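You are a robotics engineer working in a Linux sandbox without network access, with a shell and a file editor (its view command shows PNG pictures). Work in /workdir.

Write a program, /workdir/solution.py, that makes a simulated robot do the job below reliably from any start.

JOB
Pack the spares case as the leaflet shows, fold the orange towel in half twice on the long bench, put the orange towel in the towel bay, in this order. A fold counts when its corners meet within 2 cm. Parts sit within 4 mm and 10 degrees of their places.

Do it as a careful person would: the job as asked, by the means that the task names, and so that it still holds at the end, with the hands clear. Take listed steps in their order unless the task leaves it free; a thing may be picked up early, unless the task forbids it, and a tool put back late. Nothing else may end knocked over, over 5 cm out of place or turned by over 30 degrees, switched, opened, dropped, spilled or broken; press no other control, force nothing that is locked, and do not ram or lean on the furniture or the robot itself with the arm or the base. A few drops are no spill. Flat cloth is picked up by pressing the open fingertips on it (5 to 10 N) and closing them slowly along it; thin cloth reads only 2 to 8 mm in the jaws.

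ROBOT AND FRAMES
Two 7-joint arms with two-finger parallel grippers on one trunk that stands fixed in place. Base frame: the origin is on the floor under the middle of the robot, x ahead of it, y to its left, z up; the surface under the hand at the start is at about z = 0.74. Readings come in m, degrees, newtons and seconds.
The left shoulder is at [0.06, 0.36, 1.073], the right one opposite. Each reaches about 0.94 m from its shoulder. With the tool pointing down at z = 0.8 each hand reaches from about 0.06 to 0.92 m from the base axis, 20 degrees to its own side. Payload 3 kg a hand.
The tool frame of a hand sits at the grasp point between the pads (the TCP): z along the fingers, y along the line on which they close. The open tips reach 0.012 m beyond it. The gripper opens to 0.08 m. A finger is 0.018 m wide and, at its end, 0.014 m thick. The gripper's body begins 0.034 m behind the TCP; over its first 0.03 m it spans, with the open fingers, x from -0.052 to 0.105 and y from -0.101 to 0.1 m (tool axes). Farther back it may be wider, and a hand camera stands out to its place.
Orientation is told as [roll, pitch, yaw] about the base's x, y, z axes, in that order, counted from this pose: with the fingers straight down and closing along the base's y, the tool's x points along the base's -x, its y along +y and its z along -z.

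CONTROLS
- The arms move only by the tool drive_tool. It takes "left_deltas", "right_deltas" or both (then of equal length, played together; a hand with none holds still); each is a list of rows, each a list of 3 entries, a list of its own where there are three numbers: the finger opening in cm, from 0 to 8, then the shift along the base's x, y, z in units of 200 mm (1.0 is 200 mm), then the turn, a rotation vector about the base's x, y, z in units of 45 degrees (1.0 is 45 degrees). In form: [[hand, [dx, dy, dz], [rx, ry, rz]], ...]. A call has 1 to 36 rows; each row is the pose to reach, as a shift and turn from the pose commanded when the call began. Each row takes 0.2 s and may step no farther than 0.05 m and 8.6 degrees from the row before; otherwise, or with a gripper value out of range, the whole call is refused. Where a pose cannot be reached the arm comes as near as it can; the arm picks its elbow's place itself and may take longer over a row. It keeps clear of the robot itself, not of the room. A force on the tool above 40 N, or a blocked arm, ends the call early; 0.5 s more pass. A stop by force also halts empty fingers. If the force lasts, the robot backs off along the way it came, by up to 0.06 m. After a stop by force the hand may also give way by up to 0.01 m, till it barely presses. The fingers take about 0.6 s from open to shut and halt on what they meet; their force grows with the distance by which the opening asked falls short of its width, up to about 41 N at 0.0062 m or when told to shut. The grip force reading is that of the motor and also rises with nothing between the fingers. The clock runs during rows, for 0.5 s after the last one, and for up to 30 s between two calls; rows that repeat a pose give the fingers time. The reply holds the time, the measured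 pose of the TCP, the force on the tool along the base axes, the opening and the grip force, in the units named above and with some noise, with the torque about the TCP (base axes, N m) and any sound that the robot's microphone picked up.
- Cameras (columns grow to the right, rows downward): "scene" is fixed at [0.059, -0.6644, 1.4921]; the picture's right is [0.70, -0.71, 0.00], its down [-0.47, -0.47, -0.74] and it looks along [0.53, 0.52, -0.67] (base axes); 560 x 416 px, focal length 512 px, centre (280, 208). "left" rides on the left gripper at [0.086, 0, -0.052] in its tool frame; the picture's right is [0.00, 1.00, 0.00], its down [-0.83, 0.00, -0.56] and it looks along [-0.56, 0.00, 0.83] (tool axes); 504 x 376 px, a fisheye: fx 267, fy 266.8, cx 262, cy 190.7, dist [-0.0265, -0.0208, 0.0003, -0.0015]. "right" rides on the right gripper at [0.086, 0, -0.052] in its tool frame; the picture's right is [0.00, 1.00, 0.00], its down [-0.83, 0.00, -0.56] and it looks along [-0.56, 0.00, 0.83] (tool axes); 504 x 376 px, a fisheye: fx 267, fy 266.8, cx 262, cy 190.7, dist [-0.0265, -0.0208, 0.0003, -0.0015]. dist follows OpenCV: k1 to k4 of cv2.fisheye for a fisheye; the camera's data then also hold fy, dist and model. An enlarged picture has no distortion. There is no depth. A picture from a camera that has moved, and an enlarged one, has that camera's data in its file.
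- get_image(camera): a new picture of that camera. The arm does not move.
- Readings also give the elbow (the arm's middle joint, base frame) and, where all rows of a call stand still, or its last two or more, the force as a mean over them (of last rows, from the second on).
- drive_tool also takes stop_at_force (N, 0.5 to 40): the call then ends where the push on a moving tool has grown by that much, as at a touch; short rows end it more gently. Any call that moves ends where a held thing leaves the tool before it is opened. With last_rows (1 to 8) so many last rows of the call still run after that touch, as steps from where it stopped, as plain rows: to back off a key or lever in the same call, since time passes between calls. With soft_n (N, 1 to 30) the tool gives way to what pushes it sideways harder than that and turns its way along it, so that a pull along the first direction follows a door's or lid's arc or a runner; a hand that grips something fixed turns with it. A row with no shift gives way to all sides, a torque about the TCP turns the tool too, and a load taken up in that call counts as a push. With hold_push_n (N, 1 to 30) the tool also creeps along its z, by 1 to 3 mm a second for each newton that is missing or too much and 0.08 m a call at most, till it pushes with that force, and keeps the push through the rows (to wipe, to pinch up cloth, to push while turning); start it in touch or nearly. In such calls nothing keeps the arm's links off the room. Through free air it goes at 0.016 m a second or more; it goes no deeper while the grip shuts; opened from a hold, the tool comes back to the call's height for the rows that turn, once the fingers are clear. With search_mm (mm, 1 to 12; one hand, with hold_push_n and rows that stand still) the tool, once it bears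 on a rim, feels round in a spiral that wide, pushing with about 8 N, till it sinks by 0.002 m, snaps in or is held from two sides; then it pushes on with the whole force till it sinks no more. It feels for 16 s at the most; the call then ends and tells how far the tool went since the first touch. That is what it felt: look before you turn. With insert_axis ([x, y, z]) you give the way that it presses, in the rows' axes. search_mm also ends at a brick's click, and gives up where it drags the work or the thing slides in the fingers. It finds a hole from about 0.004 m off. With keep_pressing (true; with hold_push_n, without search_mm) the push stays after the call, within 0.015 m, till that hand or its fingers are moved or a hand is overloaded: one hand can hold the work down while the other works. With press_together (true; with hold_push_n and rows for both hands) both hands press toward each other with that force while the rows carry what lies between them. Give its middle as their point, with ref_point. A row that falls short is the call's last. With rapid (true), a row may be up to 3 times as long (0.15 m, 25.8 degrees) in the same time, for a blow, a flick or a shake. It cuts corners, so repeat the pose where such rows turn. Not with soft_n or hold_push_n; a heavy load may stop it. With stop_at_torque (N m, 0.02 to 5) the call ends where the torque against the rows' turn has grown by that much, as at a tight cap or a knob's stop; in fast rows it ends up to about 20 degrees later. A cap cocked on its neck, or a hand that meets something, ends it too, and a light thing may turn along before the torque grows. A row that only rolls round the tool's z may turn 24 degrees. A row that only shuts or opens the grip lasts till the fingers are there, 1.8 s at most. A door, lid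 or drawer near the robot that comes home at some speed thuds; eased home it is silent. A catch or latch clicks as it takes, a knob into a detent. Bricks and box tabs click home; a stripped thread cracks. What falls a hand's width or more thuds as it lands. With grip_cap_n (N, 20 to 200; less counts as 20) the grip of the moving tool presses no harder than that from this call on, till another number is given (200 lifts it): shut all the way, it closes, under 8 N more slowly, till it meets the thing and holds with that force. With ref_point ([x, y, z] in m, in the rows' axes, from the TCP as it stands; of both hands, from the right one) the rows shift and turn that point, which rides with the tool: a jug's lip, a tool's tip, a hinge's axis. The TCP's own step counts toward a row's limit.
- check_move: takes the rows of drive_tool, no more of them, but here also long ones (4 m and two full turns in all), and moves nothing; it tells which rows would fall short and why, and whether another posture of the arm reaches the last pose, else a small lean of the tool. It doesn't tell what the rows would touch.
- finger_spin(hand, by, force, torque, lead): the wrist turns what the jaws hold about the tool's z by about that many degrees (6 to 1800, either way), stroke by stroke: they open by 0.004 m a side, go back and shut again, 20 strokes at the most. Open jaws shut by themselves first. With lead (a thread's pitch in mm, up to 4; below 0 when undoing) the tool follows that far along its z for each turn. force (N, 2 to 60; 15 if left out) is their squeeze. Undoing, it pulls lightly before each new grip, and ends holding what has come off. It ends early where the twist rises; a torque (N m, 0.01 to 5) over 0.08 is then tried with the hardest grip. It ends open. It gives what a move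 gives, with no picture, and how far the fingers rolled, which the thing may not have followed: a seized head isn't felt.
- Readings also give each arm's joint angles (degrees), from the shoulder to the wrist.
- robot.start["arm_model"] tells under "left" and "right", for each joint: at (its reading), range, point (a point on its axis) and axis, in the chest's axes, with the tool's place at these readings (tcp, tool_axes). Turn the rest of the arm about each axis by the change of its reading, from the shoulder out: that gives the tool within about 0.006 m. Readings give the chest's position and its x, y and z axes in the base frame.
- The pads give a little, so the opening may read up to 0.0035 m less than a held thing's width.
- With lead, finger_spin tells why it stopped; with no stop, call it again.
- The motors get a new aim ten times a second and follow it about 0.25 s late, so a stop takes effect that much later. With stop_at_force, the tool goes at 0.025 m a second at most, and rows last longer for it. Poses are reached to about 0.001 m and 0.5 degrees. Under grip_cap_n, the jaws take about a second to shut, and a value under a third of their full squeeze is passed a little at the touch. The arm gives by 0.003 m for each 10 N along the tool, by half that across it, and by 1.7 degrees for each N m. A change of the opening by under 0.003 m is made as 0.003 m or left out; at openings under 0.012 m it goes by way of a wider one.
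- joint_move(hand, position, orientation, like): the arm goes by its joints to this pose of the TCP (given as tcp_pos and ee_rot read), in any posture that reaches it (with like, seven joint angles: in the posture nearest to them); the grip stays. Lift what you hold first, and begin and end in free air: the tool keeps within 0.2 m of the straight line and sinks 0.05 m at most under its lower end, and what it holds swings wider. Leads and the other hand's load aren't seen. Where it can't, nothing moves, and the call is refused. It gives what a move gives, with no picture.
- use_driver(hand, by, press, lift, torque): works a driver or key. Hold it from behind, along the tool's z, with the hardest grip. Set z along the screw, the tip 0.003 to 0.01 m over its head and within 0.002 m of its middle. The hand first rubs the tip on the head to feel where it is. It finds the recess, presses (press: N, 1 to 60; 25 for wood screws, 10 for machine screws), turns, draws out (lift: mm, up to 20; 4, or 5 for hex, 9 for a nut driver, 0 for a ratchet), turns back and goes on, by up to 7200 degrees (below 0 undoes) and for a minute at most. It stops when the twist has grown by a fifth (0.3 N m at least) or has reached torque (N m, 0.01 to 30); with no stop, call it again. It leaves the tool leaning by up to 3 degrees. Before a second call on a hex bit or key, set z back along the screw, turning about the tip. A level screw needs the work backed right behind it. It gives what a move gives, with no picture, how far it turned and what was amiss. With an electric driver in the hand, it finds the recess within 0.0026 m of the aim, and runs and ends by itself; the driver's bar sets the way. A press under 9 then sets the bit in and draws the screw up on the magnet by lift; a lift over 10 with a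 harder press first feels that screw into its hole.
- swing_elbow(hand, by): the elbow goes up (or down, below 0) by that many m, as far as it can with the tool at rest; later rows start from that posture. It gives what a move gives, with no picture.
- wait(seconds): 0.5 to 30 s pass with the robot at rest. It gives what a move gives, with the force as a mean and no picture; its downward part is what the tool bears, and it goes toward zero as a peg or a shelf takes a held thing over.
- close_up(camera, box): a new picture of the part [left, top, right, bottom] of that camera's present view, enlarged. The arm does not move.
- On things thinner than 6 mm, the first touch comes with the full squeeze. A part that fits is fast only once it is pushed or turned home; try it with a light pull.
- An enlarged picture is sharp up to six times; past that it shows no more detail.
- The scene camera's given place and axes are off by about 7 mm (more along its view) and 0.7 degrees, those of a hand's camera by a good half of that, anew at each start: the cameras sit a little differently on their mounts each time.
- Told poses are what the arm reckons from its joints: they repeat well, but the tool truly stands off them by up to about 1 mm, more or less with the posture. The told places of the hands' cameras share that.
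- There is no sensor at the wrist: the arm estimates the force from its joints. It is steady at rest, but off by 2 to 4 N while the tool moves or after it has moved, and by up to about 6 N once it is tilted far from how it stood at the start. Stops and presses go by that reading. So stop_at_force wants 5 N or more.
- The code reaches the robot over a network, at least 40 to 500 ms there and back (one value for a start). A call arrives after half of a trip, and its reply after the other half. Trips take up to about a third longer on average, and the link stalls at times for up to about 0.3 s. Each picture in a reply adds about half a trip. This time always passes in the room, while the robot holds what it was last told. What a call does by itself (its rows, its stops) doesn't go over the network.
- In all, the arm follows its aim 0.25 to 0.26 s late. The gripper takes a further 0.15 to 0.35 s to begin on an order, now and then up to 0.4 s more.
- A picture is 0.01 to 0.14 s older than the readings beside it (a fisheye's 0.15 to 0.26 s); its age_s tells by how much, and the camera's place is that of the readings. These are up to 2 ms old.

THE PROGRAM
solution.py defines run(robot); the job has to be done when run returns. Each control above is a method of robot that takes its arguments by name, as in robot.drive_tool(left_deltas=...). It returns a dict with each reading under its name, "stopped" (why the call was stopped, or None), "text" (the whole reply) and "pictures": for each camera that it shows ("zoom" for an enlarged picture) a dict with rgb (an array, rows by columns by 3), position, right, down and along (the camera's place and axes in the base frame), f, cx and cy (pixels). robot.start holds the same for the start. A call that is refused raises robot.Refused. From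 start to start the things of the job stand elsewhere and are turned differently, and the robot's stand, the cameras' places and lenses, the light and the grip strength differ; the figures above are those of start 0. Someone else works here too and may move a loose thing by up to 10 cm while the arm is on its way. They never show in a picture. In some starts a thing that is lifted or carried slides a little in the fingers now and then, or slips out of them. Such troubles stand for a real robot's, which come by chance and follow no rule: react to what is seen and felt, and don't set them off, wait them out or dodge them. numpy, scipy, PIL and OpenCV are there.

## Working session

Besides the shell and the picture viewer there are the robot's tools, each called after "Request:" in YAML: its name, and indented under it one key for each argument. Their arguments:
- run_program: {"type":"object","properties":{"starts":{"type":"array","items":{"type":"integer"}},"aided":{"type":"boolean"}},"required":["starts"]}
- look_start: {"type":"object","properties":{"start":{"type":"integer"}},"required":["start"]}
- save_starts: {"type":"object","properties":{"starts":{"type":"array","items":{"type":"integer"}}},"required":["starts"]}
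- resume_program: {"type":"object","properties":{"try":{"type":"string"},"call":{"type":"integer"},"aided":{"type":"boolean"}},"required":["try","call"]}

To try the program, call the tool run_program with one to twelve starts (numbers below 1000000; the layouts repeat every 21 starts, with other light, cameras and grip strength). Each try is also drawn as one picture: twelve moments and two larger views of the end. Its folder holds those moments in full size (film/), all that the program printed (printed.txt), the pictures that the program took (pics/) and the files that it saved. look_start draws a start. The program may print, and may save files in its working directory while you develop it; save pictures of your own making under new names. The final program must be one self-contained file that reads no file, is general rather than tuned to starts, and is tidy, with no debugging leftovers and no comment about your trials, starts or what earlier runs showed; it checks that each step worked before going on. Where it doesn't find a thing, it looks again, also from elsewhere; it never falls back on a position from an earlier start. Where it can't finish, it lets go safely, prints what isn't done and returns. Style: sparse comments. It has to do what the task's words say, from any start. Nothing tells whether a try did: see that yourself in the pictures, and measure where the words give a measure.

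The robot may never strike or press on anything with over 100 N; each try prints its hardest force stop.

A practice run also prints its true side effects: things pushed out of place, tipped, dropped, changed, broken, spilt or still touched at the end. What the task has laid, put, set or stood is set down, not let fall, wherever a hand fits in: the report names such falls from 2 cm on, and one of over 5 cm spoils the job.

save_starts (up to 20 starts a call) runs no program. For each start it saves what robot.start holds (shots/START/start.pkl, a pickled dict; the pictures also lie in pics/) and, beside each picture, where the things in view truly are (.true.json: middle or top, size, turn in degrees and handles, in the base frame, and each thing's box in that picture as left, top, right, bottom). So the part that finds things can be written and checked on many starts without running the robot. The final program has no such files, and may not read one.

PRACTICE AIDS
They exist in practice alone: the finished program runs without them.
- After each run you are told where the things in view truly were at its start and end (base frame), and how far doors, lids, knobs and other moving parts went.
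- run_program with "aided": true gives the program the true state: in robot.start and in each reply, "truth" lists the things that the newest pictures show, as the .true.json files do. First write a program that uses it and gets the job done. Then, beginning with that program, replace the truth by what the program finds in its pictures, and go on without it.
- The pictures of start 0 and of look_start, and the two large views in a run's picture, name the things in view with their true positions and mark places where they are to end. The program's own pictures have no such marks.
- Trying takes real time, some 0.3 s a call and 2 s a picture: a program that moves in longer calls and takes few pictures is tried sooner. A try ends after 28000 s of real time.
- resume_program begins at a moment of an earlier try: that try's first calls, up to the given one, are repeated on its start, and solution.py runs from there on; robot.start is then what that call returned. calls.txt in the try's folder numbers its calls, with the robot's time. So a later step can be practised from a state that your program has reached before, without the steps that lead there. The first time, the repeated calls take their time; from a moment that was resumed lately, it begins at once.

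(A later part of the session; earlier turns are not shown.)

```bash
cd /workdir && cat src/10_edges.py src/12_colours.py src/15_calibrate.py src/20_shapes.py
```

```text
# ---------------------------------------------------------------- fitting outlines to edges

def find_edges(view, image, pixels, normals, reach, signed):
    """For outline points: how far along its normal the nearest strong edge lies (px), and how clear it is (0 to 1)."""
    step = max(reach / 8, 0.7)
    offsets = np.arange(-9, 10) * step
    sideways = normals[:, ::-1] * [1, -1]
    spots = pixels[:, None] + offsets[:, None] * normals[:, None]
    profile = sum(view.sample(image, spots + k * step * sideways[:, None]) for k in (-1, 0, 1)) / 3
    change = profile[:, 2:] - profile[:, :-2]
    if signed:
        strength = np.maximum(change, 0)
    else:
        strength = norm(change) / (0.12 + 0.5 * (profile[:, 2:] + profile[:, :-2]).mean(-1))
    strength = strength * view.sees(spots)[:, 1:-1]
    rank = strength ** 0.7 * np.exp(-0.5 * (offsets[1:-1] / (7 * step)) ** 2)
    peak = (strength[:, 1:-1] >= strength[:, :-2]) & (strength[:, 1:-1] >= strength[:, 2:])
    best = (rank[:, 1:-1] * peak).argmax(1) + 1
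    rows = np.arange(len(best))
    before, top, after = (strength[rows, best + k] for k in (-1, 0, 1))
    shift = np.clip(0.5 * (before - after) / np.minimum(before - 2 * top + after, -1e-6), -0.5, 0.5)
    clear = np.clip((top - 0.02) / (0.06 if signed else 0.16), 0, 1) * peak[rows, best - 1]
    return offsets[best + 1] + shift * step, clear


def snap(x, views, outline, project, reaches, prior, feature=None):
    """Refine parameters until a model's outline lies on the pictures' edges.

    outline(x, view) gives model points and their tangents, project(x, view, points) their pixels, and prior(x)
    residuals in standard deviations. Reaches are in m. Also returns, per view, the share of the outline
    that found its edge and the number of points in sight.
    """
    x = np.array(x, float)
    support = []
    for reach in reaches:
        matches = []
        for view in views:
            points, tangents, distance = outline(x, view)
            pixels = project(x, view, points)
            seen = view.sees(pixels, 4) if len(pixels) else np.zeros(0, bool)
            if seen.sum() < 4:
                continue
            points, pixels = points[seen], pixels[seen]
            normals = unit(project(x, view, points + 1e-4 * tangents[seen]) - pixels)[:, ::-1] * [1, -1]
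            scale = view.focal[0] / distance
            image = feature(view) if feature else view.colour()
            gap, clear = find_edges(view, image, pixels, normals, reach * scale, feature is not None)
            matches.append((view, points, normals, np.sum(pixels * normals, 1) + gap, clear,
                            max(reach * scale / 3, 1.0), max(0.0007 * scale, 1.3)))
        if not matches:
            return x, []

        def residuals(x):
            return np.concatenate([(np.sum(project(x, view, points) * normals, 1) - goal) / soft
                                   for view, points, normals, goal, _, soft, _ in matches])

        clear = np.concatenate([match[4] for match in matches])
        for _ in range(3):
            r, p = residuals(x), prior(x)
            steps = np.eye(len(x)) * 1e-5
            J = np.array([residuals(x + e) - r for e in steps]).T / 1e-5
            P = np.array([prior(x + e) - p for e in steps]).T / 1e-5
            w = 0.3 * clear / (1 + r ** 2) ** 1.5
            x -= np.linalg.solve(J.T @ (J * w[:, None]) + P.T @ P + 1e-3 * np.eye(len(x)), J.T @ (w * r) + P.T @ p)
        support = [(np.mean(clear * (np.abs(np.sum(project(x, view, points) * normals, 1) - goal) < near)), len(goal))
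                   for view, points, normals, goal, clear, _, near in matches]
    return x, support


def mean_support(support):
    return sum(share * count for share, count in support) / max(sum(count for _, count in support), 1)


def rounded_box(half_x, half_y, radius, spacing):
    """Points and tangents, anticlockwise, round a rectangle with rounded corners."""
    points, tangents = [], []
    for k, corner in enumerate(np.array([[1, 1], [-1, 1], [-1, -1], [1, -1]]) * [half_x - radius, half_y - radius]):
        count = max(int(1.57 * radius / spacing), 2)
        t = (k + (np.arange(count) + 0.5) / count) * np.pi / 2
        points += list(corner + radius * np.c_[np.cos(t), np.sin(t)])
        tangents += list(np.c_[-np.sin(t), np.cos(t)])
        out, along = bearing(90 * k + 90)[:2], bearing(90 * k + 180)[:2]
        length = 2 * ((half_y if k % 2 else half_x) - radius)
        count = int(length / spacing)
        points += [corner + radius * out + along * length * (i + 0.5) / count for i in range(count)]
        tangents += [along] * count
    return np.pad(points, ((0, 0), (0, 1))), np.pad(tangents, ((0, 0), (0, 1)))
# ---------------------------------------------------------------- telling materials by their colour

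# Log ratios of red and of blue to green, relative to grey, and log brightness, relative to the bench's wood.
COLOURS = {
    "wood": (0.23, -0.27, 0.0), "grey": (0.0, 0.0, 0.0), "yellow": (0.26, -1.43, -0.2), "towel": (0.55, -0.5, -0.3),
    "brown": (0.25, -0.1, -1.3), "blue": (-0.43, 0.48, -0.3), "orange": (0.66, -0.78, -0.2),
    "green": (-0.73, -0.43, -0.45), "pink": (0.38, 0.07, -0.15), "red": (1.27, -0.11, -0.6),
    "teal": (-0.62, -0.03, -0.2), "brass": (0.22, -0.75, -0.45), "purple": (0.35, 0.64, -0.45),
}


def blur(image, sigma):
    return cv2.GaussianBlur(np.float32(image), (0, 0), sigma)


def ramp(x, low, high):
    return np.clip((x - low) / (high - low), 0, 1)


def wood_tone(tones):
    """The tone of the wood among samples of which it makes up a good part."""
    warm = tones[(tones[:, 0] > 0.05) & (tones[:, 0] - tones[:, 1] > 0.2) & (tones[:, 1] > -0.6)]
    if len(warm) < 0.02 * len(tones) + 10:
        raise Trouble("the bench is not in sight")
    return np.median(warm[warm[:, 0] <= np.percentile(warm[:, 0], 60)], axis=0)


def classify(tone, wood):
    """How likely each colour is at each pixel."""
    u, v, light = (tone[..., k] - float(wood[k] - COLOURS["wood"][k]) for k in range(3))
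    odds = {}
    for name, (cu, cv, brightness) in COLOURS.items():
        depth = float(np.hypot(cu, cv))
        cu, cv = (cu / depth, cv / depth) if depth else (1.0, 0.0)
        along, across = (0.09, 0.05) if name == "wood" else (0.06 + 0.24 * depth, 0.06 + 0.07 * depth)
        spread = 1.2 if name == "grey" else 0.5
        odds[name] = np.exp(-0.5 * (((u * cu + v * cv - depth) / along) ** 2 + ((v * cu - u * cv) / across) ** 2
                                    + ((light - brightness) / spread) ** 2).clip(0, 60)) / (along * across * spread)
    total = sum(odds.values()) + 0.02
    return {name: odd / total for name, odd in odds.items()}
# ---------------------------------------------------------------- calibrating the hand cameras on the fingers

# Straight edges of a finger as its camera sees them: two ends each, in mm, y outward from the pad's face.
FINGER_EDGES = np.array([
    [[7.35, 2.0, 10.4], [7.4, 13.0, 10.45]],
    [[-8.7, 2.0, -5.7], [-8.75, 9.0, -5.8]],
    [[8.35, 9.4, -4.5], [8.3, 9.4, 7.0]],
    [[8.55, 14.45, -4.5], [8.55, 14.35, 7.0]],
    [[-7.35, 8.05, -5.8], [7.65, 8.25, -5.75]],
    [[8.9, 16.5, -7.5], [10.0, 24.55, -21.3]],
    [[-9.3, 10.55, -7.75], [-10.3, 19.45, -22.5]],
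]) / 1000


def finger_outline(view):
    p, R = view.tool
    t = np.linspace(0, 1, 10)[:, None]
    start, run = FINGER_EDGES[:, :1], np.diff(FINGER_EDGES, axis=1)
    points = (start + t * run).reshape(-1, 3) + [0, view.opening / 2, 0]
    tangents = np.repeat(unit(run[:, 0]), len(t), axis=0)
    return np.r_[points, points * [1, -1, 1]] @ R.T + p, np.r_[tangents, tangents * [1, -1, 1]] @ R.T


def fit_mount(views):
    """The error of a camera's told place and axes, and how well the fingers bear it out."""
    shifts = np.array(list(itertools.product(np.arange(-0.012, 0.0121, 0.0012), repeat=3)))
    score = np.zeros(len(shifts))
    for view in views:
        view.remount(np.zeros(6))
        view.hidden[:] = False
        points, tangents = (a[::3] for a in finger_outline(view))
        normals = unit(view.project(points + 1e-4 * tangents) - view.project(points))[:, ::-1] * [1, -1]
        soft = cv2.GaussianBlur(view.colour(), (0, 0), 2.0)
        pixels = view.project(points - (shifts @ view.axes.T)[:, None])
        a, b = view.sample(soft, pixels + 3 * normals), view.sample(soft, pixels - 3 * normals)
        score += np.minimum(norm(a - b) / (0.12 + 0.5 * (a + b).mean(-1)), 0.6).mean(1)

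    def project(x, view, points):
        view.remount(x)
        return view.project(points)

    mount, support = snap(np.r_[shifts[score.argmax()], 0, 0, 0], views,
                          lambda x, view: (*finger_outline(view), 0.105), project,
                          [0.002, 0.0015, 0.001, 0.0007], lambda x: np.r_[x[:3] / 0.004, x[3:] / 0.004])
    return mount, mean_support(support)


def calibrate(rig):
    views = {hand: [] for hand in SIDE}
    for opening in (0.08, 0.045, 0.01):
        rig.set_grip(SIDE, [opening] * 4)
        for hand in SIDE:
            p, R = rig.pose(hand)
            views[hand].append(rig.look(hand, p - 0.008 * R[:, 2], opening / 2 + 0.028))
    rig.set_grip(SIDE, [0.08] * 3)
    for hand in SIDE:
        rig.mount[hand], _ = fit_mount(views[hand])
# ---------------------------------------------------------------- the parts

MATERIALS = ["blue", "orange", "green", "pink", "red", "teal", "brass", "purple", "black", "white", "steel", "hole"]


class Shape:
    """A part turned from a profile of (height, radius, stretch along x, material up to the next row), in mm."""

    def __init__(self, name, pocket, key, profile):
        self.name = name
        self.pocket = np.array(pocket) / 1000
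        self.key = key
        self.materials = [row[3] for row in profile[:-1]]
        self.z, self.r, self.stretch = np.array([row[:3] for row in profile], float).T / 1000
        self.height = self.z.max()
        self.z -= self.height / 2
        self.radius = (self.r + self.stretch).max()
        self.round = not self.stretch.any()
        self.rings = np.array([self.ring(i, np.radians(np.arange(7.5, 360, 15))) for i in range(len(self.z))])
        self.levels = np.linspace(-self.height / 2, self.height / 2, 140)
        rising = self.z + 1e-9 * np.arange(len(self.z))
        self.widths = [np.interp(self.levels.clip(rising[0] + 1e-5, rising[-1] - 1e-5), rising, w)
                       for w in (self.r, self.stretch)]
        self.skin = np.concatenate([self.level_ring(z) for z in np.linspace(-0.5, 0.5, int(self.height / 0.006) + 2)
                                    * self.height] + [self.rings[self.r.argmax(), ::2], [[0, 0, self.height / 2]]])
        self.dots, self.normals, self.kinds = self.surface()

    def ring(self, i, t):
        c = np.cos(t)
        return np.c_[np.sign(c) * self.stretch[i] + self.r[i] * c, self.r[i] * np.sin(t), np.full(len(t), self.z[i])]

    def width_at(self, z):
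        return [np.interp(z, self.levels, w) for w in self.widths]

    def level_ring(self, z):
        r, stretch = self.width_at(z)
        t = np.radians(np.arange(15, 360, 30))
        return np.c_[np.sign(np.cos(t)) * stretch + r * np.cos(t), r * np.sin(t), np.full(len(t), z)]

    def holds(self, points, margin=0.0):
        r, stretch = self.width_at(points[..., 2])
        off = np.hypot(np.maximum(np.abs(points[..., 0]) - stretch, 0), points[..., 1])
        return (np.abs(points[..., 2]) < self.height / 2 + margin) & (off < r + margin)

    def facing(self, i, t, eye):
        """Positive where the band above row i faces the eye."""
        dz, dr, ds = (w[i + 1] - w[i] for w in (self.z, self.r, self.stretch))
        normals = np.c_[np.cos(t) * dz, np.sin(t) * dz, -dr - np.abs(np.cos(t)) * ds]
        return np.sum(unit(normals) * unit(eye - self.ring(i, t)), 1)

    def outline(self, eye):
        """Points and tangents of the edges that show from an eye, all in the part's own frame."""
        points, tangents = [], []
        fine = np.radians(np.arange(1.0, 362, 2))
        for i, material in enumerate(self.materials):
            if material == "lug":
                break
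            length = self.z[i + 1] - self.z[i]
            if length > 0.002:
                front = self.facing(i, fine, eye) > 0
                t = fine[:-1][front[1:] != front[:-1]] + np.radians(1)
                count = int(length / 0.0015)
                for a, b in zip(self.ring(i, t), self.ring(i + 1, t)):
                    points.append(a + (b - a) * (np.arange(count)[:, None] + 0.5) / count)
                    tangents.append(np.tile(unit(b - a), (count, 1)))
        for i in range(1, len(self.materials)):
            below, above = self.materials[i - 1:i + 1]
            if below == "lug":
                break
            count = int(np.pi * self.r[i] / 0.003) * 4
            t = (np.arange(count) + 0.5) * 2 * np.pi / count
            ring, along = self.ring(i, t), np.c_[-np.sin(t), np.cos(t), 0 * t]
            if self.stretch[i]:
                side = np.tile(np.linspace(-0.9, 0.9, 10) * self.stretch[i], 2)
                t = np.r_[t, np.repeat([np.pi / 2, -np.pi / 2], 10)]
                ring = np.r_[ring, np.c_[side, self.r[i] * np.sin(t[count:]), np.full(20, self.z[i])]]
                along = np.r_[along, np.tile([1.0, 0, 0], (20, 1))]
            lower, upper = self.facing(i - 1, t, eye) > 0, self.facing(i, t, eye) > 0
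            shown = (lower != upper) | (lower & (below != above) & (above != "lug"))
            points.append(ring[shown])
            tangents.append(along[shown])
        points, tangents = np.concatenate(points), np.concatenate(tangents)
        ray = points[:, None] + unit(eye - points)[:, None] * np.arange(0.001, 0.06, 0.0015)[:, None]
        free = ~self.holds(ray, -0.0003).any(1)
        return points[free], tangents[free]

    def surface(self):
        """Sample points with their normals (as long as the area they stand for) and their materials."""
        spacing = np.sqrt(self.radius * (self.height + self.radius)) / 6.5
        points, normals, kinds = [], [], []
        for i, material in enumerate(self.materials):
            dz, dr, ds = (w[i + 1] - w[i] for w in (self.z, self.r, self.stretch))
            rows = max(round(np.hypot(dz, dr) / spacing), 1)
            for row, share in enumerate((np.arange(rows) + 0.5) / rows):
                r, stretch = self.r[i] + share * dr, self.stretch[i] + share * ds
                count = max(round((2 * np.pi * r + 4 * stretch) / spacing), 3)
                t = (np.arange(count) + row / 2) * 2 * np.pi / count
                points.append(np.c_[(r + stretch) * np.cos(t), r * np.sin(t), np.full(count, self.z[i] + share * dz)])
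                normals.append(np.c_[dz * r * np.cos(t), dz * (r + stretch) * np.sin(t),
                                     np.full(count, -dr * (r + stretch / 2))] * 2 * np.pi / count / rows)
                kinds += [self.key if material == "lug" else material] * count
                if material == "lug" and dz:
                    normals[-1] *= np.abs(np.cos(t))[:, None] > 0.7
        return np.concatenate(points), np.concatenate(normals), np.array([MATERIALS.index(kind) for kind in kinds])

    def postures(self):
        """Axes in which the part may rest: upright, leaning, lying and upside down."""
        upright = [spin(yaw) for yaw in ([0] if self.round else range(0, 180, 15))]
        leaning = [spin(yaw) @ lean(20) @ R @ spin(-yaw) for yaw in range(0, 360, 45) for R in upright[::2]]
        lying = [spin(yaw) @ lean(90) @ spin(90) for yaw in range(0, 360, 15)]
        return np.array(upright + leaning + lying + [R @ lean(180) for R in upright])


def turned(*rows):
    return [(z, r, 0, material) for z, r, material in rows]


# The leaflet's steps 2 to 4, with each part's pocket in the case's frame (x, y, half width; mm).
STEPS = [[
    Shape("line spool", (60, -41, 22.2), "blue", turned(
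        (0, 0, "hole"), (0, 9, "blue"), (0, 20.5, "blue"), (3, 20.5, "blue"), (3, 17.5, "white"), (23, 17.5, "blue"),
        (23, 20.5, "blue"), (26, 20.5, "blue"), (26, 9, "hole"), (26, 0, None))),
    Shape("seal pot", (0, -41, 17), "orange", turned(
        (0, 0, "white"), (0, 15, "white"), (30.5, 15, "orange"), (30.5, 15.5, "orange"), (40, 15.5, "orange"),
        (40, 0, None))),
    Shape("grease pot", (-62, -41, 21), "green", turned(
        (0, 0, "white"), (0, 19, "white"), (22.5, 19, "green"), (22.5, 19.5, "green"), (32, 19.5, "green"),
        (32, 0, None))),
], [
    Shape("mouthpiece", (-58, -97, 9.5), "pink", [
        (0, 0, 6.5, "hole"), (0, 5, 6.5, "pink"), (0, 7.5, 6.5, "pink"), (20, 7.5, 6.5, "pink"),
        (28, 11.5, 13, "pink"), (30, 11.5, 13, "lug"), (30, 3, 18, "lug"), (39, 3, 18, "lug"), (39, 0, 18, None)]),
    Shape("marker beacon", (62, -97, 12.5), "red", turned(
        (0, 0, "black"), (0, 11, "black"), (38, 11, "steel"), (44, 11, "steel"), (44, 10, "red"), (54, 9.5, "red"),
        (61, 5.5, "red"), (62, 0, None))),
    Shape("defog bottle", (6, -97, 15.3), "teal", turned(
        (0, 0, "teal"), (0, 12, "teal"), (1.5, 13.5, "teal"), (48, 13.5, "teal"), (55, 7, "white"), (55, 8, "white"),
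        (69, 8, "white"), (69, 0, None))),
], [
    Shape("valve insert", (25, -145, 12.6), "brass", turned(
        (0, 0, "hole"), (0, 5, "brass"), (0, 11, "brass"), (24, 11, "brass"), (24, 8.8, "black"), (24, 6.3, "brass"),
        (24, 4.2, "hole"), (24, 0, None))),
    Shape("valve stopper", (-25, -145, 12.6), "black", turned(
        (0, 0, "black"), (0, 10.5, "black"), (15, 10.5, "black"), (15, 14.3, "black"), (30, 14.3, "black"),
        (30, 0, None))),
    Shape("inflator nipple", (68, -145, 9.2), "steel", turned(
        (0, 0, "steel"), (0, 5, "steel"), (9, 5, "steel"), (9, 7.7, "steel"), (28, 7.7, "steel"), (28, 4.4, "steel"),
        (43, 4.4, "steel"), (43, 0, None))),
    Shape("torch battery", (-68, -145, 10.5), "purple", turned(
        (0, 0, "hole"), (0, 6, "purple"), (0, 9, "purple"), (64.5, 9, "purple"), (64.5, 5.5, "hole"),
        (64.5, 0, None))),
]]
SHAPES = [shape for step in STEPS for shape in step]


class Part:
    """A shape at a pose: its middle and its axes."""

    def __init__(self, shape, centre, axes):
        self.shape, self.centre, self.axes = shape, np.array(centre, float), axes
        self.axis = axes[:, 2]
        self.support = 0.0

    def world(self, points):
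        return points @ self.axes.T + self.centre

    def local(self, points):
        return (points - self.centre) @ self.axes

    def skin(self):
        return self.world(self.shape.skin)

    def bottom(self):
        return self.world(self.shape.rings)[..., 2].min()

    def tilt(self):
        return angle(self.axis, UP)

    def moved(self, x):
        return Part(self.shape, self.centre + x[:3], turn(x[3:6]) @ self.axes)

    def carried(self, source, target):
        """The part after the frame that holds it has gone from one pose to another."""
        change = target[1] @ source[1].T
        return Part(self.shape, target[0] + change @ (self.centre - source[0]), change @ self.axes)


def snap_part(part, views, reaches, prior=None):
    """Fit a part to the edges in views; prior(part) gives further residuals."""
    def outline(x, view):
        return *part.shape.outline(part.moved(x).local(view.eye)), norm(view.eye - part.centre)

    def held_back(x):
        return np.r_[x[:3] / 0.02, x[3:] / 0.5, prior(part.moved(x)) if prior else []]

    x, support = snap(np.zeros(6), views, outline, lambda x, view, points: view.project(part.moved(x).world(points)),
                      reaches, held_back)
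    found = part.moved(x)
    found.support = mean_support(support)
    return found
```

```bash
cd /workdir && cat src/30_site.py src/35_survey.py src/40_finding.py; cat exp_s1.py devtail.py dv.py build.py
```

```text
# ---------------------------------------------------------------- the bench and what stands on it

BENCH_HALF, BOARD_HALF, CASE_HALF, LEAFLET_HALF = (0.94, 0.389), (0.08, 0.155), (0.098, 0.176), (0.21, 0.095)
BOARD_TOP, FLOOR, FOAM, RIM = BENCH + 0.008, BENCH + 0.005, BENCH + 0.017, BENCH + 0.03
BAY, FOAM_MIDDLE = np.array([0, 0.082, FLOOR]), np.array([0, -0.091, 0])


class Slab:
    """A rectangle on the bench; its own frame keeps the base frame's heights."""

    def __init__(self, centre, yaw, half):
        self.centre, self.yaw, self.half = at(centre, 0), yaw, np.array(half)
        self.axes = spin(yaw)

    def world(self, points):
        return np.asarray(points) @ self.axes.T + self.centre

    def local(self, points):
        return (points - self.centre) @ self.axes

    def distance(self, points):
        d = np.abs(self.local(points)[..., :2]) - self.half
        return norm(np.maximum(d, 0)) + np.minimum(d.max(-1), 0)

    def border(self, z, spacing=0.008):
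        return self.world(rounded_box(*self.half, 0.002, spacing)[0] + z * UP)


class Site:
    """Where things are. The case's y points to its towel bay, the bench's and the leaflet's away from the robot."""

    def __init__(self, bench, board, case, leaflet):
        self.bench, self.board, self.case, self.leaflet = bench, board, case, leaflet
        self.parts = {}
        self.towel = np.zeros((0, 3))
        self.wood = {}

    def ground(self, points):
        """The height of the board or the bench under some points."""
        return np.where(self.board.distance(points) < 0, BOARD_TOP, BENCH)

    def leaflet_face(self, across=22, up=16):
        return self.leaflet.world([[x, -0.095 + 0.134 * t, BENCH + 0.265 * t]
                                   for x in np.linspace(-0.21, 0.21, across) for t in np.linspace(0, 1, up)])

    def obstacles(self, without=None):
        divider = [[x, -0.009, RIM] for x in np.arange(-0.09, 0.1, 0.008)]
        points = [self.case.border(RIM), self.case.border(RIM - 0.012), self.case.world(divider)]
        if self.leaflet:
            points.append(self.leaflet_face())
        return np.concatenate(points + [part.skin() for shape, part in self.parts.items() if shape is not without])

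    def room(self, points):
        """The distance to the nearest thing that stands on the bench, or to its edge."""
        slabs = [slab.distance(points) for slab in (self.board, self.case, self.leaflet) if slab]
        return np.min(slabs + [-self.bench.distance(points)], axis=0)

    def spots(self, spacing=0.015):
        """A grid of free points on the bench in front of the robot."""
        grid = np.array([[x, y, BENCH] for x in np.arange(0.3, 0.85, spacing) for y in np.arange(-0.4, 0.3, spacing)])
        return grid[self.room(grid) > 0.03]
# ---------------------------------------------------------------- surveying the bench

class Mosaic:
    """The colours on the bench's plane, gathered from wide pictures."""
    CELL = 0.005

    def __init__(self, views):
        x, y = np.meshgrid(np.arange(0, 1.3, self.CELL), np.arange(-1.1, 0.9, self.CELL), indexing="ij")
        self.points = np.dstack([x, y, np.full(x.shape, BENCH + 0.006)])
        self.maps, total = dict.fromkeys(COLOURS, 0), 1e-6
        for view in views:
            pixels = view.project(self.points)
            seen, tone = view.sees(pixels), view.sample(view.tone(), pixels)
            weight = np.float32(seen * (0.4 / norm(self.points - view.eye)) ** 6)
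            wood = wood_tone(tone[seen & (norm(self.points - [0.6, -0.15, BENCH]) < 0.45)])
            for name, share in classify(tone, wood).items():
                self.maps[name] = self.maps[name] + weight * share
            total = total + weight
        self.seen = np.float32(total > 1e-3)
        self.maps = {name: share / total * self.seen for name, share in self.maps.items()}

    def best_place(self, half, yaws, pattern, allowed=True):
        """The slab on which a pattern, pairs of a map and its weights at local points, scores best; and its score."""
        cell = 2 * self.CELL
        steps = np.arange(-int(norm(np.array(half)) / cell) - 5, int(norm(np.array(half)) / cell) + 6) * cell
        grid, best = np.dstack([*np.meshgrid(steps, steps, indexing="ij"), np.zeros((len(steps),) * 2)]), (-np.inf,)
        for yaw in yaws:
            slab, score, mass = Slab([0, 0], yaw, half), 0, 0
            for image, weights in pattern(slab.local(grid), slab.distance(grid)):
                score += cv2.filter2D(blur(image, 1)[::2, ::2], -1, np.float32(weights), borderType=cv2.BORDER_CONSTANT)
                mass += np.abs(weights).sum()
            score = np.where(np.broadcast_to(allowed, self.seen.shape)[::2, ::2], score / mass, -1)
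            best = max(best, (score.max(), yaw, score.argmax()))
        return Slab(self.points[::2, ::2].reshape(-1, 3)[best[2]], best[1], half), best[0]

    def sign(self, *names):
        return 2 * sum(self.maps[name] for name in names) - self.seen


def band(d, low, high):
    return 1.0 * ((d > low) & (d < high))


def snap_slab(slab, views, outline, reaches, feature=None, mount=None):
    """Fit a slab to its edges, and how well it fits. Given the camera's mount, refine that too, in place."""
    def placed(x):
        return Slab(slab.centre[:2] + x[:2], slab.yaw + np.degrees(x[2]), slab.half)

    def edges(x, view):
        return *outline(placed(x).local(view.eye)), view.eye[2] - BENCH + 0.03

    def project(x, view, points):
        if mount is not None:
            view.remount(mount + x[3:])
        return view.project(placed(x).world(points))

    def prior(x):
        if mount is None:
            return x / 0.03
        fingers = (views[0].tool[0] - views[0].told[0]) @ views[0].told[1]
        return np.r_[x[:3] / 0.03, (x[3:6] + np.cross(x[6:], fingers)) / 0.0004, x[6:] / 0.006]

    x, support = snap(np.zeros(3 if mount is None else 9), views, edges, project, reaches, prior, feature)
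    if mount is not None:
        mount += x[3:]
        for view in views:
            view.remount(mount)
    return placed(x), mean_support(support)


def rectangle(half, z):
    points, tangents = rounded_box(*half, 0.002, 0.008)
    return lambda eye: (points + z * UP, tangents)


def yellowness(view):
    return np.ascontiguousarray(view.colour()[..., :2].mean(-1) - view.colour()[..., 2])


def foam_edges(empty):
    """The edges between the dark foam and the yellow case that show from an eye: in the empty pockets and round it."""
    def outline(eye):
        points, tangents = rounded_box(0.094, 0.08, 0.008, 0.004)
        facing = np.cross(tangents, unit((eye - points - FOAM_MIDDLE) * [1, 1, 0]))[:, 2]
        shown = (np.abs(tangents).max(1) > 0.999) & (np.abs(facing) > 0.1)
        found = [((points + FOAM_MIDDLE + np.where(facing > 0, FOAM, RIM)[:, None] * UP)[shown], -tangents[shown])]
        for shape in empty:
            middle, half = at(shape.pocket, 0), shape.pocket[2] + np.array([shape.stretch[0], 0])
            points, tangents = rounded_box(*half, half[1] if shape.round else 0.003, 0.002)
            far = np.cross(tangents, eye - points - middle)[:, 2] > 0
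            points = points + middle + np.where(far, FLOOR, FOAM)[:, None] * UP
            other, rim = (points + (eye - points) * ((z - points[:, 2]) / (eye - points)[:, 2])[:, None]
                          for z in (np.where(far, FOAM, FLOOR), RIM))
            shown = (norm((other - middle)[:, :2] / (half - 0.001)) < 1) & (
                np.abs(rim - FOAM_MIDDLE)[:, :2] < [0.092, 0.078]).all(1)
            found.append((points[shown], tangents[shown]))
        return tuple(np.concatenate(column) for column in zip(*found))
    return outline


def offsets(reach, count):
    steps = np.linspace(-reach, reach, count)
    return np.array([[x, y, 0] for x in steps for y in steps])


def fit_case(case, views, empty, reach, mount=None):
    """Search round a rough place of the case for its pockets and fit it to them."""
    outline, shifts, options = foam_edges(empty), offsets(reach, 2 * int(reach / 0.003) + 1), []
    edges = [(view, blur(yellowness(view), 2), *outline(case.local(view.eye))) for view in views]
    for yaw in case.yaw + np.linspace(-250, 250, 9) * reach:
        slab, score = Slab(case.world(FOAM_MIDDLE) - spin(yaw) @ FOAM_MIDDLE, yaw, CASE_HALF), 0
        for view, image, points, tangents in edges:
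            for side in (1, -1):
                beside = slab.world(points + side * 0.0025 * np.cross(UP, tangents))[::3]
                score += side * view.sample(image, view.project(beside + shifts[:, None])).sum(1)
        options.append((score.max(), Slab(slab.centre + shifts[score.argmax()], yaw, CASE_HALF)))
    rough = max(options, key=lambda option: option[0])[1]
    return snap_slab(rough, views, outline, [0.005, 0.003, 0.002, 0.0015], yellowness, mount)


def find_case(mosaic):
    yellow, grey = mosaic.sign("yellow", "brass"), mosaic.sign("grey", "brown")
    case, score = mosaic.best_place(CASE_HALF, range(0, 360, 4), lambda p, d: [
        (yellow, band(d, -1, 0) * ((p[..., 1] > -0.01) | (d > -0.008)) - band(d, 0.008, 0.04)),
        (grey, 0.7 * band(d, -1, -0.008) * (p[..., 1] < -0.01))])
    return case if score > 0.45 else None


def find_site(views):
    """The bench, the board, the case, the leaflet and the towel, as far as wide pictures tell."""
    mosaic = Mosaic(views)
    wood, grey = mosaic.sign("wood"), mosaic.sign("grey")
    corner, _ = mosaic.best_place((0.4, BENCH_HALF[1]), range(-150, -29, 2), lambda p, d: [
        (wood, (band(d, -0.03, 0) - band(d, 0, 0.03)) * (p[..., 0] < 0.36) * (p[..., 1] < 0.3))])
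    bench = Slab(corner.world([BENCH_HALF[0] - 0.4, 0, 0]), corner.yaw, BENCH_HALF)
    points, tangents = rounded_box(*BENCH_HALF, 0.002, 0.01)
    near = (points[:, 0] < 0) & (points[:, 1] < 0.2)
    bench, _ = snap_slab(bench, views, lambda eye: (points[near] + BENCH * UP, tangents[near]), [0.02, 0.01, 0.006])
    inside = bench.distance(mosaic.points) < 0
    board, score = mosaic.best_place(BOARD_HALF, range(0, 180, 3), lambda p, d: [
        (grey * inside, band(d, -1, 0)), (wood * inside, 1.5 * band(d, 0, 0.025))], inside)
    case = find_case(mosaic)
    if score < 0.45 or not case:
        raise Trouble("the board or the case is not in sight")
    board, _ = snap_slab(board, views, rectangle(BOARD_HALF, BOARD_TOP), [0.012, 0.006, 0.004])
    free = inside & (board.distance(mosaic.points) > 0.03) & (case.distance(mosaic.points) > 0.03)
    leaflet, score = mosaic.best_place(LEAFLET_HALF, bench.yaw + np.arange(-45, 46, 3), lambda p, d: [
        (wood * free, (band(d, 0, 0.03) - band(d, -0.03, 0)) * (p[..., 1] < -0.06))], free)
    site = Site(bench, board, case, leaflet if score > 0.4 else None)
    orange = (mosaic.maps["towel"] + mosaic.maps["orange"] > 0.5) & inside
    labels, _ = ndimage.label(ndimage.binary_opening(orange, iterations=2))
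    sizes = np.bincount(labels.ravel())[1:] * mosaic.CELL ** 2
    if sizes.max(initial=0) < 0.004:
        raise Trouble("the towel is not in sight")
    site.towel = mosaic.points[labels == 1 + sizes.argmax()]
    return site


def overview(rig):
    """Wide pictures of the bench from both hands."""
    views = []
    for x, y, pitch in ((0.44, 0.28, 20), (0.52, 0.2, -4)):
        rig.go({hand: [rig.over(hand), (np.array([x, y * side - 0.06, 1.15]), tool(0, pitch))]
                for hand, side in SIDE.items()}, rest=2)
        views += [rig.look(hand) for hand in SIDE]
    return views


def circle(rig, hand, middle, distance, targets, radius):
    """Enlarged pictures of some targets from three sides of a point."""
    rig.park(OTHER[hand])
    views, yaw = [], heading(middle - SHOULDER[hand])
    for side in (-85, 0, 85)[::SIDE[hand]]:
        eye = middle + distance * (0.92 * UP - 0.42 * bearing(yaw + side))
        rig.face(hand, eye, middle, yaw + side)
        views += [rig.look(hand, target, radius) for target in targets]
    return views
# ---------------------------------------------------------------- finding the parts

def weigh(view, site):
    """Give a view its evidence: for each pixel and material, from -1 (bare background) to 1 (that material)."""
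    tone, floor = view.tone(), view.on_plane(BENCH)
    bench = site.bench.distance(floor) < -0.003
    board = site.board.distance(view.on_plane(BOARD_TOP)) < 0.001
    case = view.cover(site.case.border(BENCH, 0.05), site.case.border(RIM + 0.003, 0.05))
    leaflet = view.cover(site.leaflet_face(2, 2)) if site.leaflet else np.zeros(view.shape, bool)
    bare = bench & ~(case | leaflet | view.hidden)
    samples = (tone - board[..., None] * np.float32([-0.23, 0.27, 0.33]))[::4, ::4][bare[::4, ::4]]
    if len(samples) > 1500:
        site.wood[view.hand] = wood_tone(samples)
    wood = site.wood[view.hand]
    odds, light = classify(tone, wood), tone[..., 2] - float(wood[2])
    scale = view.focal[0] / norm(floor[view.shape[0] // 2, view.shape[1] // 2] - view.eye)
    rough = ramp(np.sqrt(blur((light - blur(light, 0.002 * scale)) ** 2, 0.0012 * scale)), 0.03, 0.07)
    orange = odds["orange"] + odds["towel"]
    labels, _ = ndimage.label(orange > 0.5)
    towel = (labels > 0) & (np.bincount(labels.ravel())[labels] > 0.002 * scale ** 2)
    grey, dark = odds["grey"] + odds["brown"] * ramp(-light, 0.6, 1.0), ramp(-light, 0.3, 0.6)
    odds.update(orange=orange, black=grey * dark, white=grey * ramp(light, -0.45, -0.1), steel=grey * rough)
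    plain = grey * (1 - rough) * ramp(light, -0.35, 0)
    background = np.select(
        [towel, case, board, bench],
        [orange, odds["yellow"] + 0.7 * odds["brass"] + odds["black"], plain, odds["wood"] + 0.5 * plain],
        odds["wood"] + odds["brown"] + odds["grey"])
    evidence = np.dstack([odds[name] - background if name != "hole" else 0 * light for name in MATERIALS])
    view.evidence = np.pad(np.float32(evidence * ~(leaflet | view.hidden)[..., None])[1:-1, 1:-1], ((1, 1), (1, 1), (0, 0)))
    view.scale = scale


def match(shape, centres, postures, views):
    """How well the colours bear out the shape, for each of its postures (rows) at each of their centres."""
    score, middle, weights = 0, centres.reshape(-1, 3).mean(0), 1e-6
    for view in views:
        if view.sees(view.project(middle[None]))[0]:
            areas = np.maximum(unit(view.eye - middle) @ postures @ shape.normals.T, 0)
            front = np.argsort(-areas, axis=1)[:, :len(shape.dots) // 2]
            dots = view.project(middle + np.einsum("nij,nkj->nki", postures, shape.dots[front]))
            shifts = view.project(centres) - view.project(middle)
            u, v = (np.int32(np.clip(dots[:, None, :, k] + shifts[..., k, None] + 0.5, 0, view.shape[1 - k] - 1))
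                    for k in (0, 1))
            evidence = view.evidence[v, u, shape.kinds[front][:, None]]
            score += np.einsum("nck,nk->nc", evidence, np.take_along_axis(areas, front, 1)) * view.scale
            weights += view.scale
    return score / weights / (norm(shape.normals).sum() / 4) + np.zeros(centres.shape[:2])


def rate(part, views):
    part.match = match(part.shape, part.centre[None, None], part.axes[None], views)[0, 0]
    return part.match + part.support


def resting(site, level):
    """Residuals that keep a part on the surface it stands on, and upright if it nearly is."""
    def prior(part):
        return np.r_[(part.bottom() - level) / 0.003, part.axis[:2] / 0.3 * (level is None)]
    return prior


def clues(shape, views, middle, reach, count):
    """Places where the views agree on the shape's telling colour."""
    steps = np.arange(-reach, reach, 0.004)
    grid = np.stack(np.meshgrid(middle[0] + steps, middle[1] + steps, BENCH + np.arange(0.008, 0.075, 0.011)), -1)
    total, sights = 0, 0
    for view in views:
        pixels = view.project(grid)
        image = blur(view.evidence[..., MATERIALS.index(shape.key)].clip(0, 1), 0.004 * view.scale)
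        total += view.sample(image, pixels.reshape(len(steps), -1, 2)).reshape(grid.shape[:3])
        sights += view.sees(pixels.reshape(len(steps), -1, 2)).reshape(grid.shape[:3])
    mean = total / np.maximum(sights, min(len(views), 2.5))
    peaks = (mean == ndimage.maximum_filter(mean, (11, 11, 13))) & (mean > max(0.15, 0.5 * mean.max()))
    return grid[peaks][np.argsort(-mean[peaks])[:count]]


def guesses(shape, clue, site, views):
    """The likeliest poses of a shape, of different postures, that put its telling colour near a clue."""
    postures = shape.postures()
    key = shape.dots[shape.kinds == MATERIALS.index(shape.key)].mean(0)
    heights = -(shape.rings.reshape(-1, 3) @ postures[:, 2].T).min(0)
    levels = [BENCH] * int(site.board.distance(clue) > -0.03) + [BOARD_TOP] * int(site.board.distance(clue) < 0.02)
    if site.case.distance(clue) < 0.01 or norm(site.towel - clue).min(initial=1) < 0.06:
        levels += [FLOOR, FOAM, RIM, RIM + 0.012]
    found = []
    for level in levels:
        centres = (clue - postures @ key) * [1, 1, 0] + (level + heights)[:, None] * UP
        for reach, count in ((max(0.012, 0.35 * shape.height), 7), (0.004, 5)):
            options = centres[:, None] + offsets(reach, count)
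            score = match(shape, options, postures, views)
            centres = options[np.arange(len(options)), score.argmax(1)]
        found += [(best, level, Part(shape, centre, R)) for best, centre, R in zip(score.max(1), centres, postures)]
    chosen = []
    for score, level, part in sorted(found, key=lambda guess: -guess[0]):
        if score > max(guess[0] for guess in found) - 0.2 and all(angle(part.axis, other[2].axis) > 35 for other in chosen):
            chosen.append((score, level, part))
    return chosen[:3]


def find_part(shape, site, views, middle, reach):
    """The best pose of a shape near a point, or None."""
    options = [guess for clue in clues(shape, views, middle, reach, 8 if shape.key == "steel" else 3)
               for guess in guesses(shape, clue, site, views)]
    options = sorted(options, key=lambda guess: -guess[0])[:8 if shape.key == "steel" else 4]
    parts = [snap_part(part, views, [0.005, 0.003, 0.002], resting(site, level))
             for score, level, part in options if score > max(options[0][0] - 0.25, 0.05)]
    return max(parts, key=lambda part: rate(part, views), default=None)


def explain(part, views):
    """Take the evidence that a found part accounts for away from the others."""
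    for view in views:
        area = view.cover(part.world(1.12 * part.shape.rings.reshape(-1, 3)))
        view.evidence[area] = np.minimum(view.evidence[area], 0)
def run(robot):
    robot=spy(robot); rig=Rig(robot); calibrate(rig); log('mount',rig.mount)
    V=overview(rig); T=robot.T
    try: site=find_site(V)
    except Trouble as e:
        log('FAIL',e); return
    for n,sl,k in (('long bench',site.bench,'top'),('spares board',site.board,'centre'),('yellow spares case',site.case,'centre'),('spares leaflet',site.leaflet,'centre')):
        if n in T: log(n,sl and (sl.centre-T[n][k])[:2],sl and round(wrap(sl.yaw-T[n]['yaw']),1))
    m=at(site.board.centre,BENCH+.02)+.04*site.bench.axes[:,0]
    vs=circle(rig,'left',m,.4,[m+k*.11*site.board.axes[:,1] for k in (-1,1)],.2)
    site.board,sup=snap_slab(site.board,vs,rectangle(BOARD_HALF,BOARD_TOP),[.008,.004,.002,.0015],mount=rig.mount['left']); log('board',sup)
    m=at(site.case.world(FOAM_MIDDLE),FOAM)
    vs=circle(rig,'right',m,.3,[m],.13)
    site.case,sup=fit_case(site.case,vs,SHAPES,.03,rig.mount['right']); log('case',sup,site.case.centre-T['yellow spares case']['centre'],wrap(site.case.yaw-T['yellow spares case']['yaw']))
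    log(time.time()-T0)
import pickle, time, sys
class Spy:
    """dev: logs calls, keeps truth, pickles views"""
    def __init__(s,r):
        s.r=r; s.start=r.start; s.Refused=r.Refused; s.T={}; s.n=0; s.upd(r.start)
        if not all(h in (r.start.get('pictures') or {}) for h in SIDE):
            got=[s.upd(r.get_image(camera=h)) for h in SIDE]; s.n=3; s.start={**r.wait(seconds=.5),'pictures':{**got[0]['pictures'],**got[1]['pictures']}}
    def upd(s,r):
        for t in r.get('truth') or []: s.T[t['name']]=t
        return r
    def __getattr__(s,name):
        def f(**kw):
            r=s.upd(getattr(s.r,name)(**kw)); s.n+=1
            if name=='drive_tool':
                o={k:v for k,v in kw.items() if 'deltas' not in k}
                print(s.n,r['time_s'],[(h[0],len(kw[h+'_deltas']),r[h+'_tcp_pos'],r[h+'_ee_rot'],r[h+'_wrist_force'],r[h+'_opening'],r[h+'_grip_force'],r[h+'_joint angles']) for h in SIDE if h+'_deltas' in kw],o,r['stopped'] or '',[l for l in r['text'].split('\n') if 'sound' in l or 'short' in l or 'heard' in l] or '',file=CALLS,flush=True)
            return r
        return f
CALLS=open('drive.txt','w'); LOG=open('log.txt','w'); VIEWS=open('views.pkl','wb'); SPY=[None]; T0=time.time()
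def log(*a):
    with np.printoptions(precision=4 if "PREC" not in globals() else PREC,suppress=True,linewidth=200): print('[%d]'%SPY[0].n,*a,file=LOG,flush=True)
def spy(robot):
    SPY[0]=Spy(robot); return SPY[0]
_look=Rig.look
def _look2(self,hand,centre=None,radius=None,*a,**k):
    v=_look(self,hand,centre,radius,*a,**k); d=dict(v.data); d['rgb']=cv2.imencode('.jpg',v.rgb,[1,97,cv2.IMWRITE_JPEG_SAMPLING_FACTOR,cv2.IMWRITE_JPEG_SAMPLING_FACTOR_444])[1]
    v.n=SPY[0].n
    pickle.dump(dict(n=v.n,data=d,hand=hand,tool=v.tool,opening=v.opening,mount=self.mount[hand].copy(),centre=centre,radius=radius,truth=dict(SPY[0].T),by=sys._getframe(1).f_code.co_name),VIEWS); VIEWS.flush()
    return v
Rig.look=_look2
import pickle, glob, cv2, numpy as np
from mont import mont
import sol
def views(run):
    run=glob.glob('/workdir/runs/'+run+'*')[0] if not run.startswith('/') else run
    out=[]; f=open(run+'/views.pkl','rb')
    while True:
        try: r=pickle.load(f)
        except EOFError: break
        d=r['data']; d['rgb']=cv2.imdecode(d['rgb'],1); v=sol.View(d,r['mount'])
        v.hand,v.tool,v.opening,v.n,v.truth,v.by,v.aim,v.radius=r['hand'],r['tool'],r['opening'],r['n'],r['truth'],r['by'],r['centre'],r['radius']
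        out.append(v)
    return out
def bgr(v): return np.ascontiguousarray(v.rgb[:,:,::-1])
def shape_of(name): return [s for s in sol.SHAPES if name.endswith(s.name)][0]
def overlay(part,v,size=200,half=None,draw=True):
    d=sol.norm(v.eye-part.centre); half=half or max(part.shape.height/2,part.shape.radius)*1.25+.004; h=v.focal[0]*half/d
    u=v.project(part.centre); k=size/2/h
    im=cv2.warpAffine(bgr(v),np.array([[k,0,size/2-k*u[0]],[0,k,size/2-k*u[1]]]),(size,size),flags=cv2.INTER_CUBIC)
    if draw:
      P,_=part.shape.outline(part.local(v.eye))
      for q in (v.project(part.world(P))-u)*k+size/2: cv2.circle(im,(int(q[0]*16),int(q[1]*16)),10,(0,255,0) if part.shape.key!='green' else (0,0,255),-1,cv2.LINE_AA,4)
    return im
def calibrated(s,run='010'):
    V=views(f'/workdir/runs/{run}_start{s}')
    for h,ks in (('left',(2,4,6)),('right',(3,5,7))):
        m,_=sol.fit_mount([V[k] for k in ks])
        for v in V:
            if v.hand==h: v.remount(m); sol.hide_hand(v); v.mount=m
    return V
def topview(v,P=None,half=.24,size=300,marks=True):
    P=v.aim if P is None else P; g=np.linspace(half,-half,size); X,Y=np.meshgrid(P[0]+g,P[1]+g,indexing='ij')
    im=np.ascontiguousarray(v.sample(bgr(v),v.project(np.dstack([X,Y,0*X+.746]))))
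    if marks and 'orange towel' in v.truth:
        for k,c in enumerate(v.truth['orange towel']['own_corners']):
            q=v.eye+(c-v.eye)*(v.eye[2]-.746)/(v.eye[2]-c[2]); cv2.circle(im,(int((P[1]+half-q[1])/2/half*size),int((P[0]+half-q[0])/2/half*size)),3,(0,255,0) if c[2]<.746 else (255,0,0),1)
    return im
def clothpic(c,v,size=400,half=.24):
    im=topview(v,c.centre,half,size); P=c.centre
    px=lambda q: (int((P[1]+half-q[1])/2/half*size),int((P[0]+half-q[0])/2/half*size))
    g=np.linspace(half,-half,size); X,Y=np.meshgrid(P[0]+g,P[1]+g,indexing='ij'); W=np.dstack([X,Y])
    H=cv2.applyColorMap(np.uint8((c.read(c.height,W)/.03).clip(0,1)*255),cv2.COLORMAP_JET)*c.read(c.mask,W)[...,None]
    for k in c.corners:
        for w,l in zip(k.ways,k.lengths): cv2.line(H,px(k.point),px(k.point+w*l),(255,255,255) if k.score>.3 else (110,110,110),1)
        cv2.putText(H,'%.2f'%k.score,px(k.point-.02*k.inward+[0,.02,0]),0,.4,(255,255,255),1)
    cv2.putText(H,'%.4f %s'%(c.area,c.whole),(3,12),0,.4,(255,255,255),1)
    return np.hstack([im,H])
def cloths(run,by='look'):
    V=[v for v in views(run) if v.by==by]
    for v in V: sol.hide_hand(v)
    return [(sol.Cloth(V[i:i+3],V[i].aim,.0042*{.24:1,.27:1,.2:2}.get(V[i].radius,4)),V[i+2]) for i in range(0,len(V)-2,3)]
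def tsite(T):
    S=lambda n,half,k='centre': sol.Slab(T[n][k],T[n]['yaw'],half) if n in T else None
    return sol.Site(S('long bench',sol.BENCH_HALF,'top'),S('spares board',sol.BOARD_HALF),S('yellow spares case',sol.CASE_HALF),S('spares leaflet',sol.LEAFLET_HALF))

def surveyed(run):
    V=views(run); M={}
    for h in sol.SIDE:
        M[h],sup=sol.fit_mount([v for v in V[:6] if v.hand==h])
        for v in V:
            if v.hand==h: v.remount(M[h]); sol.hide_hand(v); v.sup=sup
    return V,M
import sys,glob
def build(tail=None,out='/workdir/solution.py'):
    s='\n\n'.join(open(f).read().strip('\n')+'\n' for f in sorted(glob.glob('/workdir/src/*.py')))
    open('/workdir/sol.py','w').write(s)
    if tail: s+='\n\n'+open('/workdir/devtail.py').read()+'\n\n'+open(tail).read()
    open(out,'w').write(s)
if __name__=='__main__':
    if len(sys.argv)>1 and sys.argv[1]=='lib': build(None,'/dev/null')
    else: build(sys.argv[1] if len(sys.argv)>1 else None)
```

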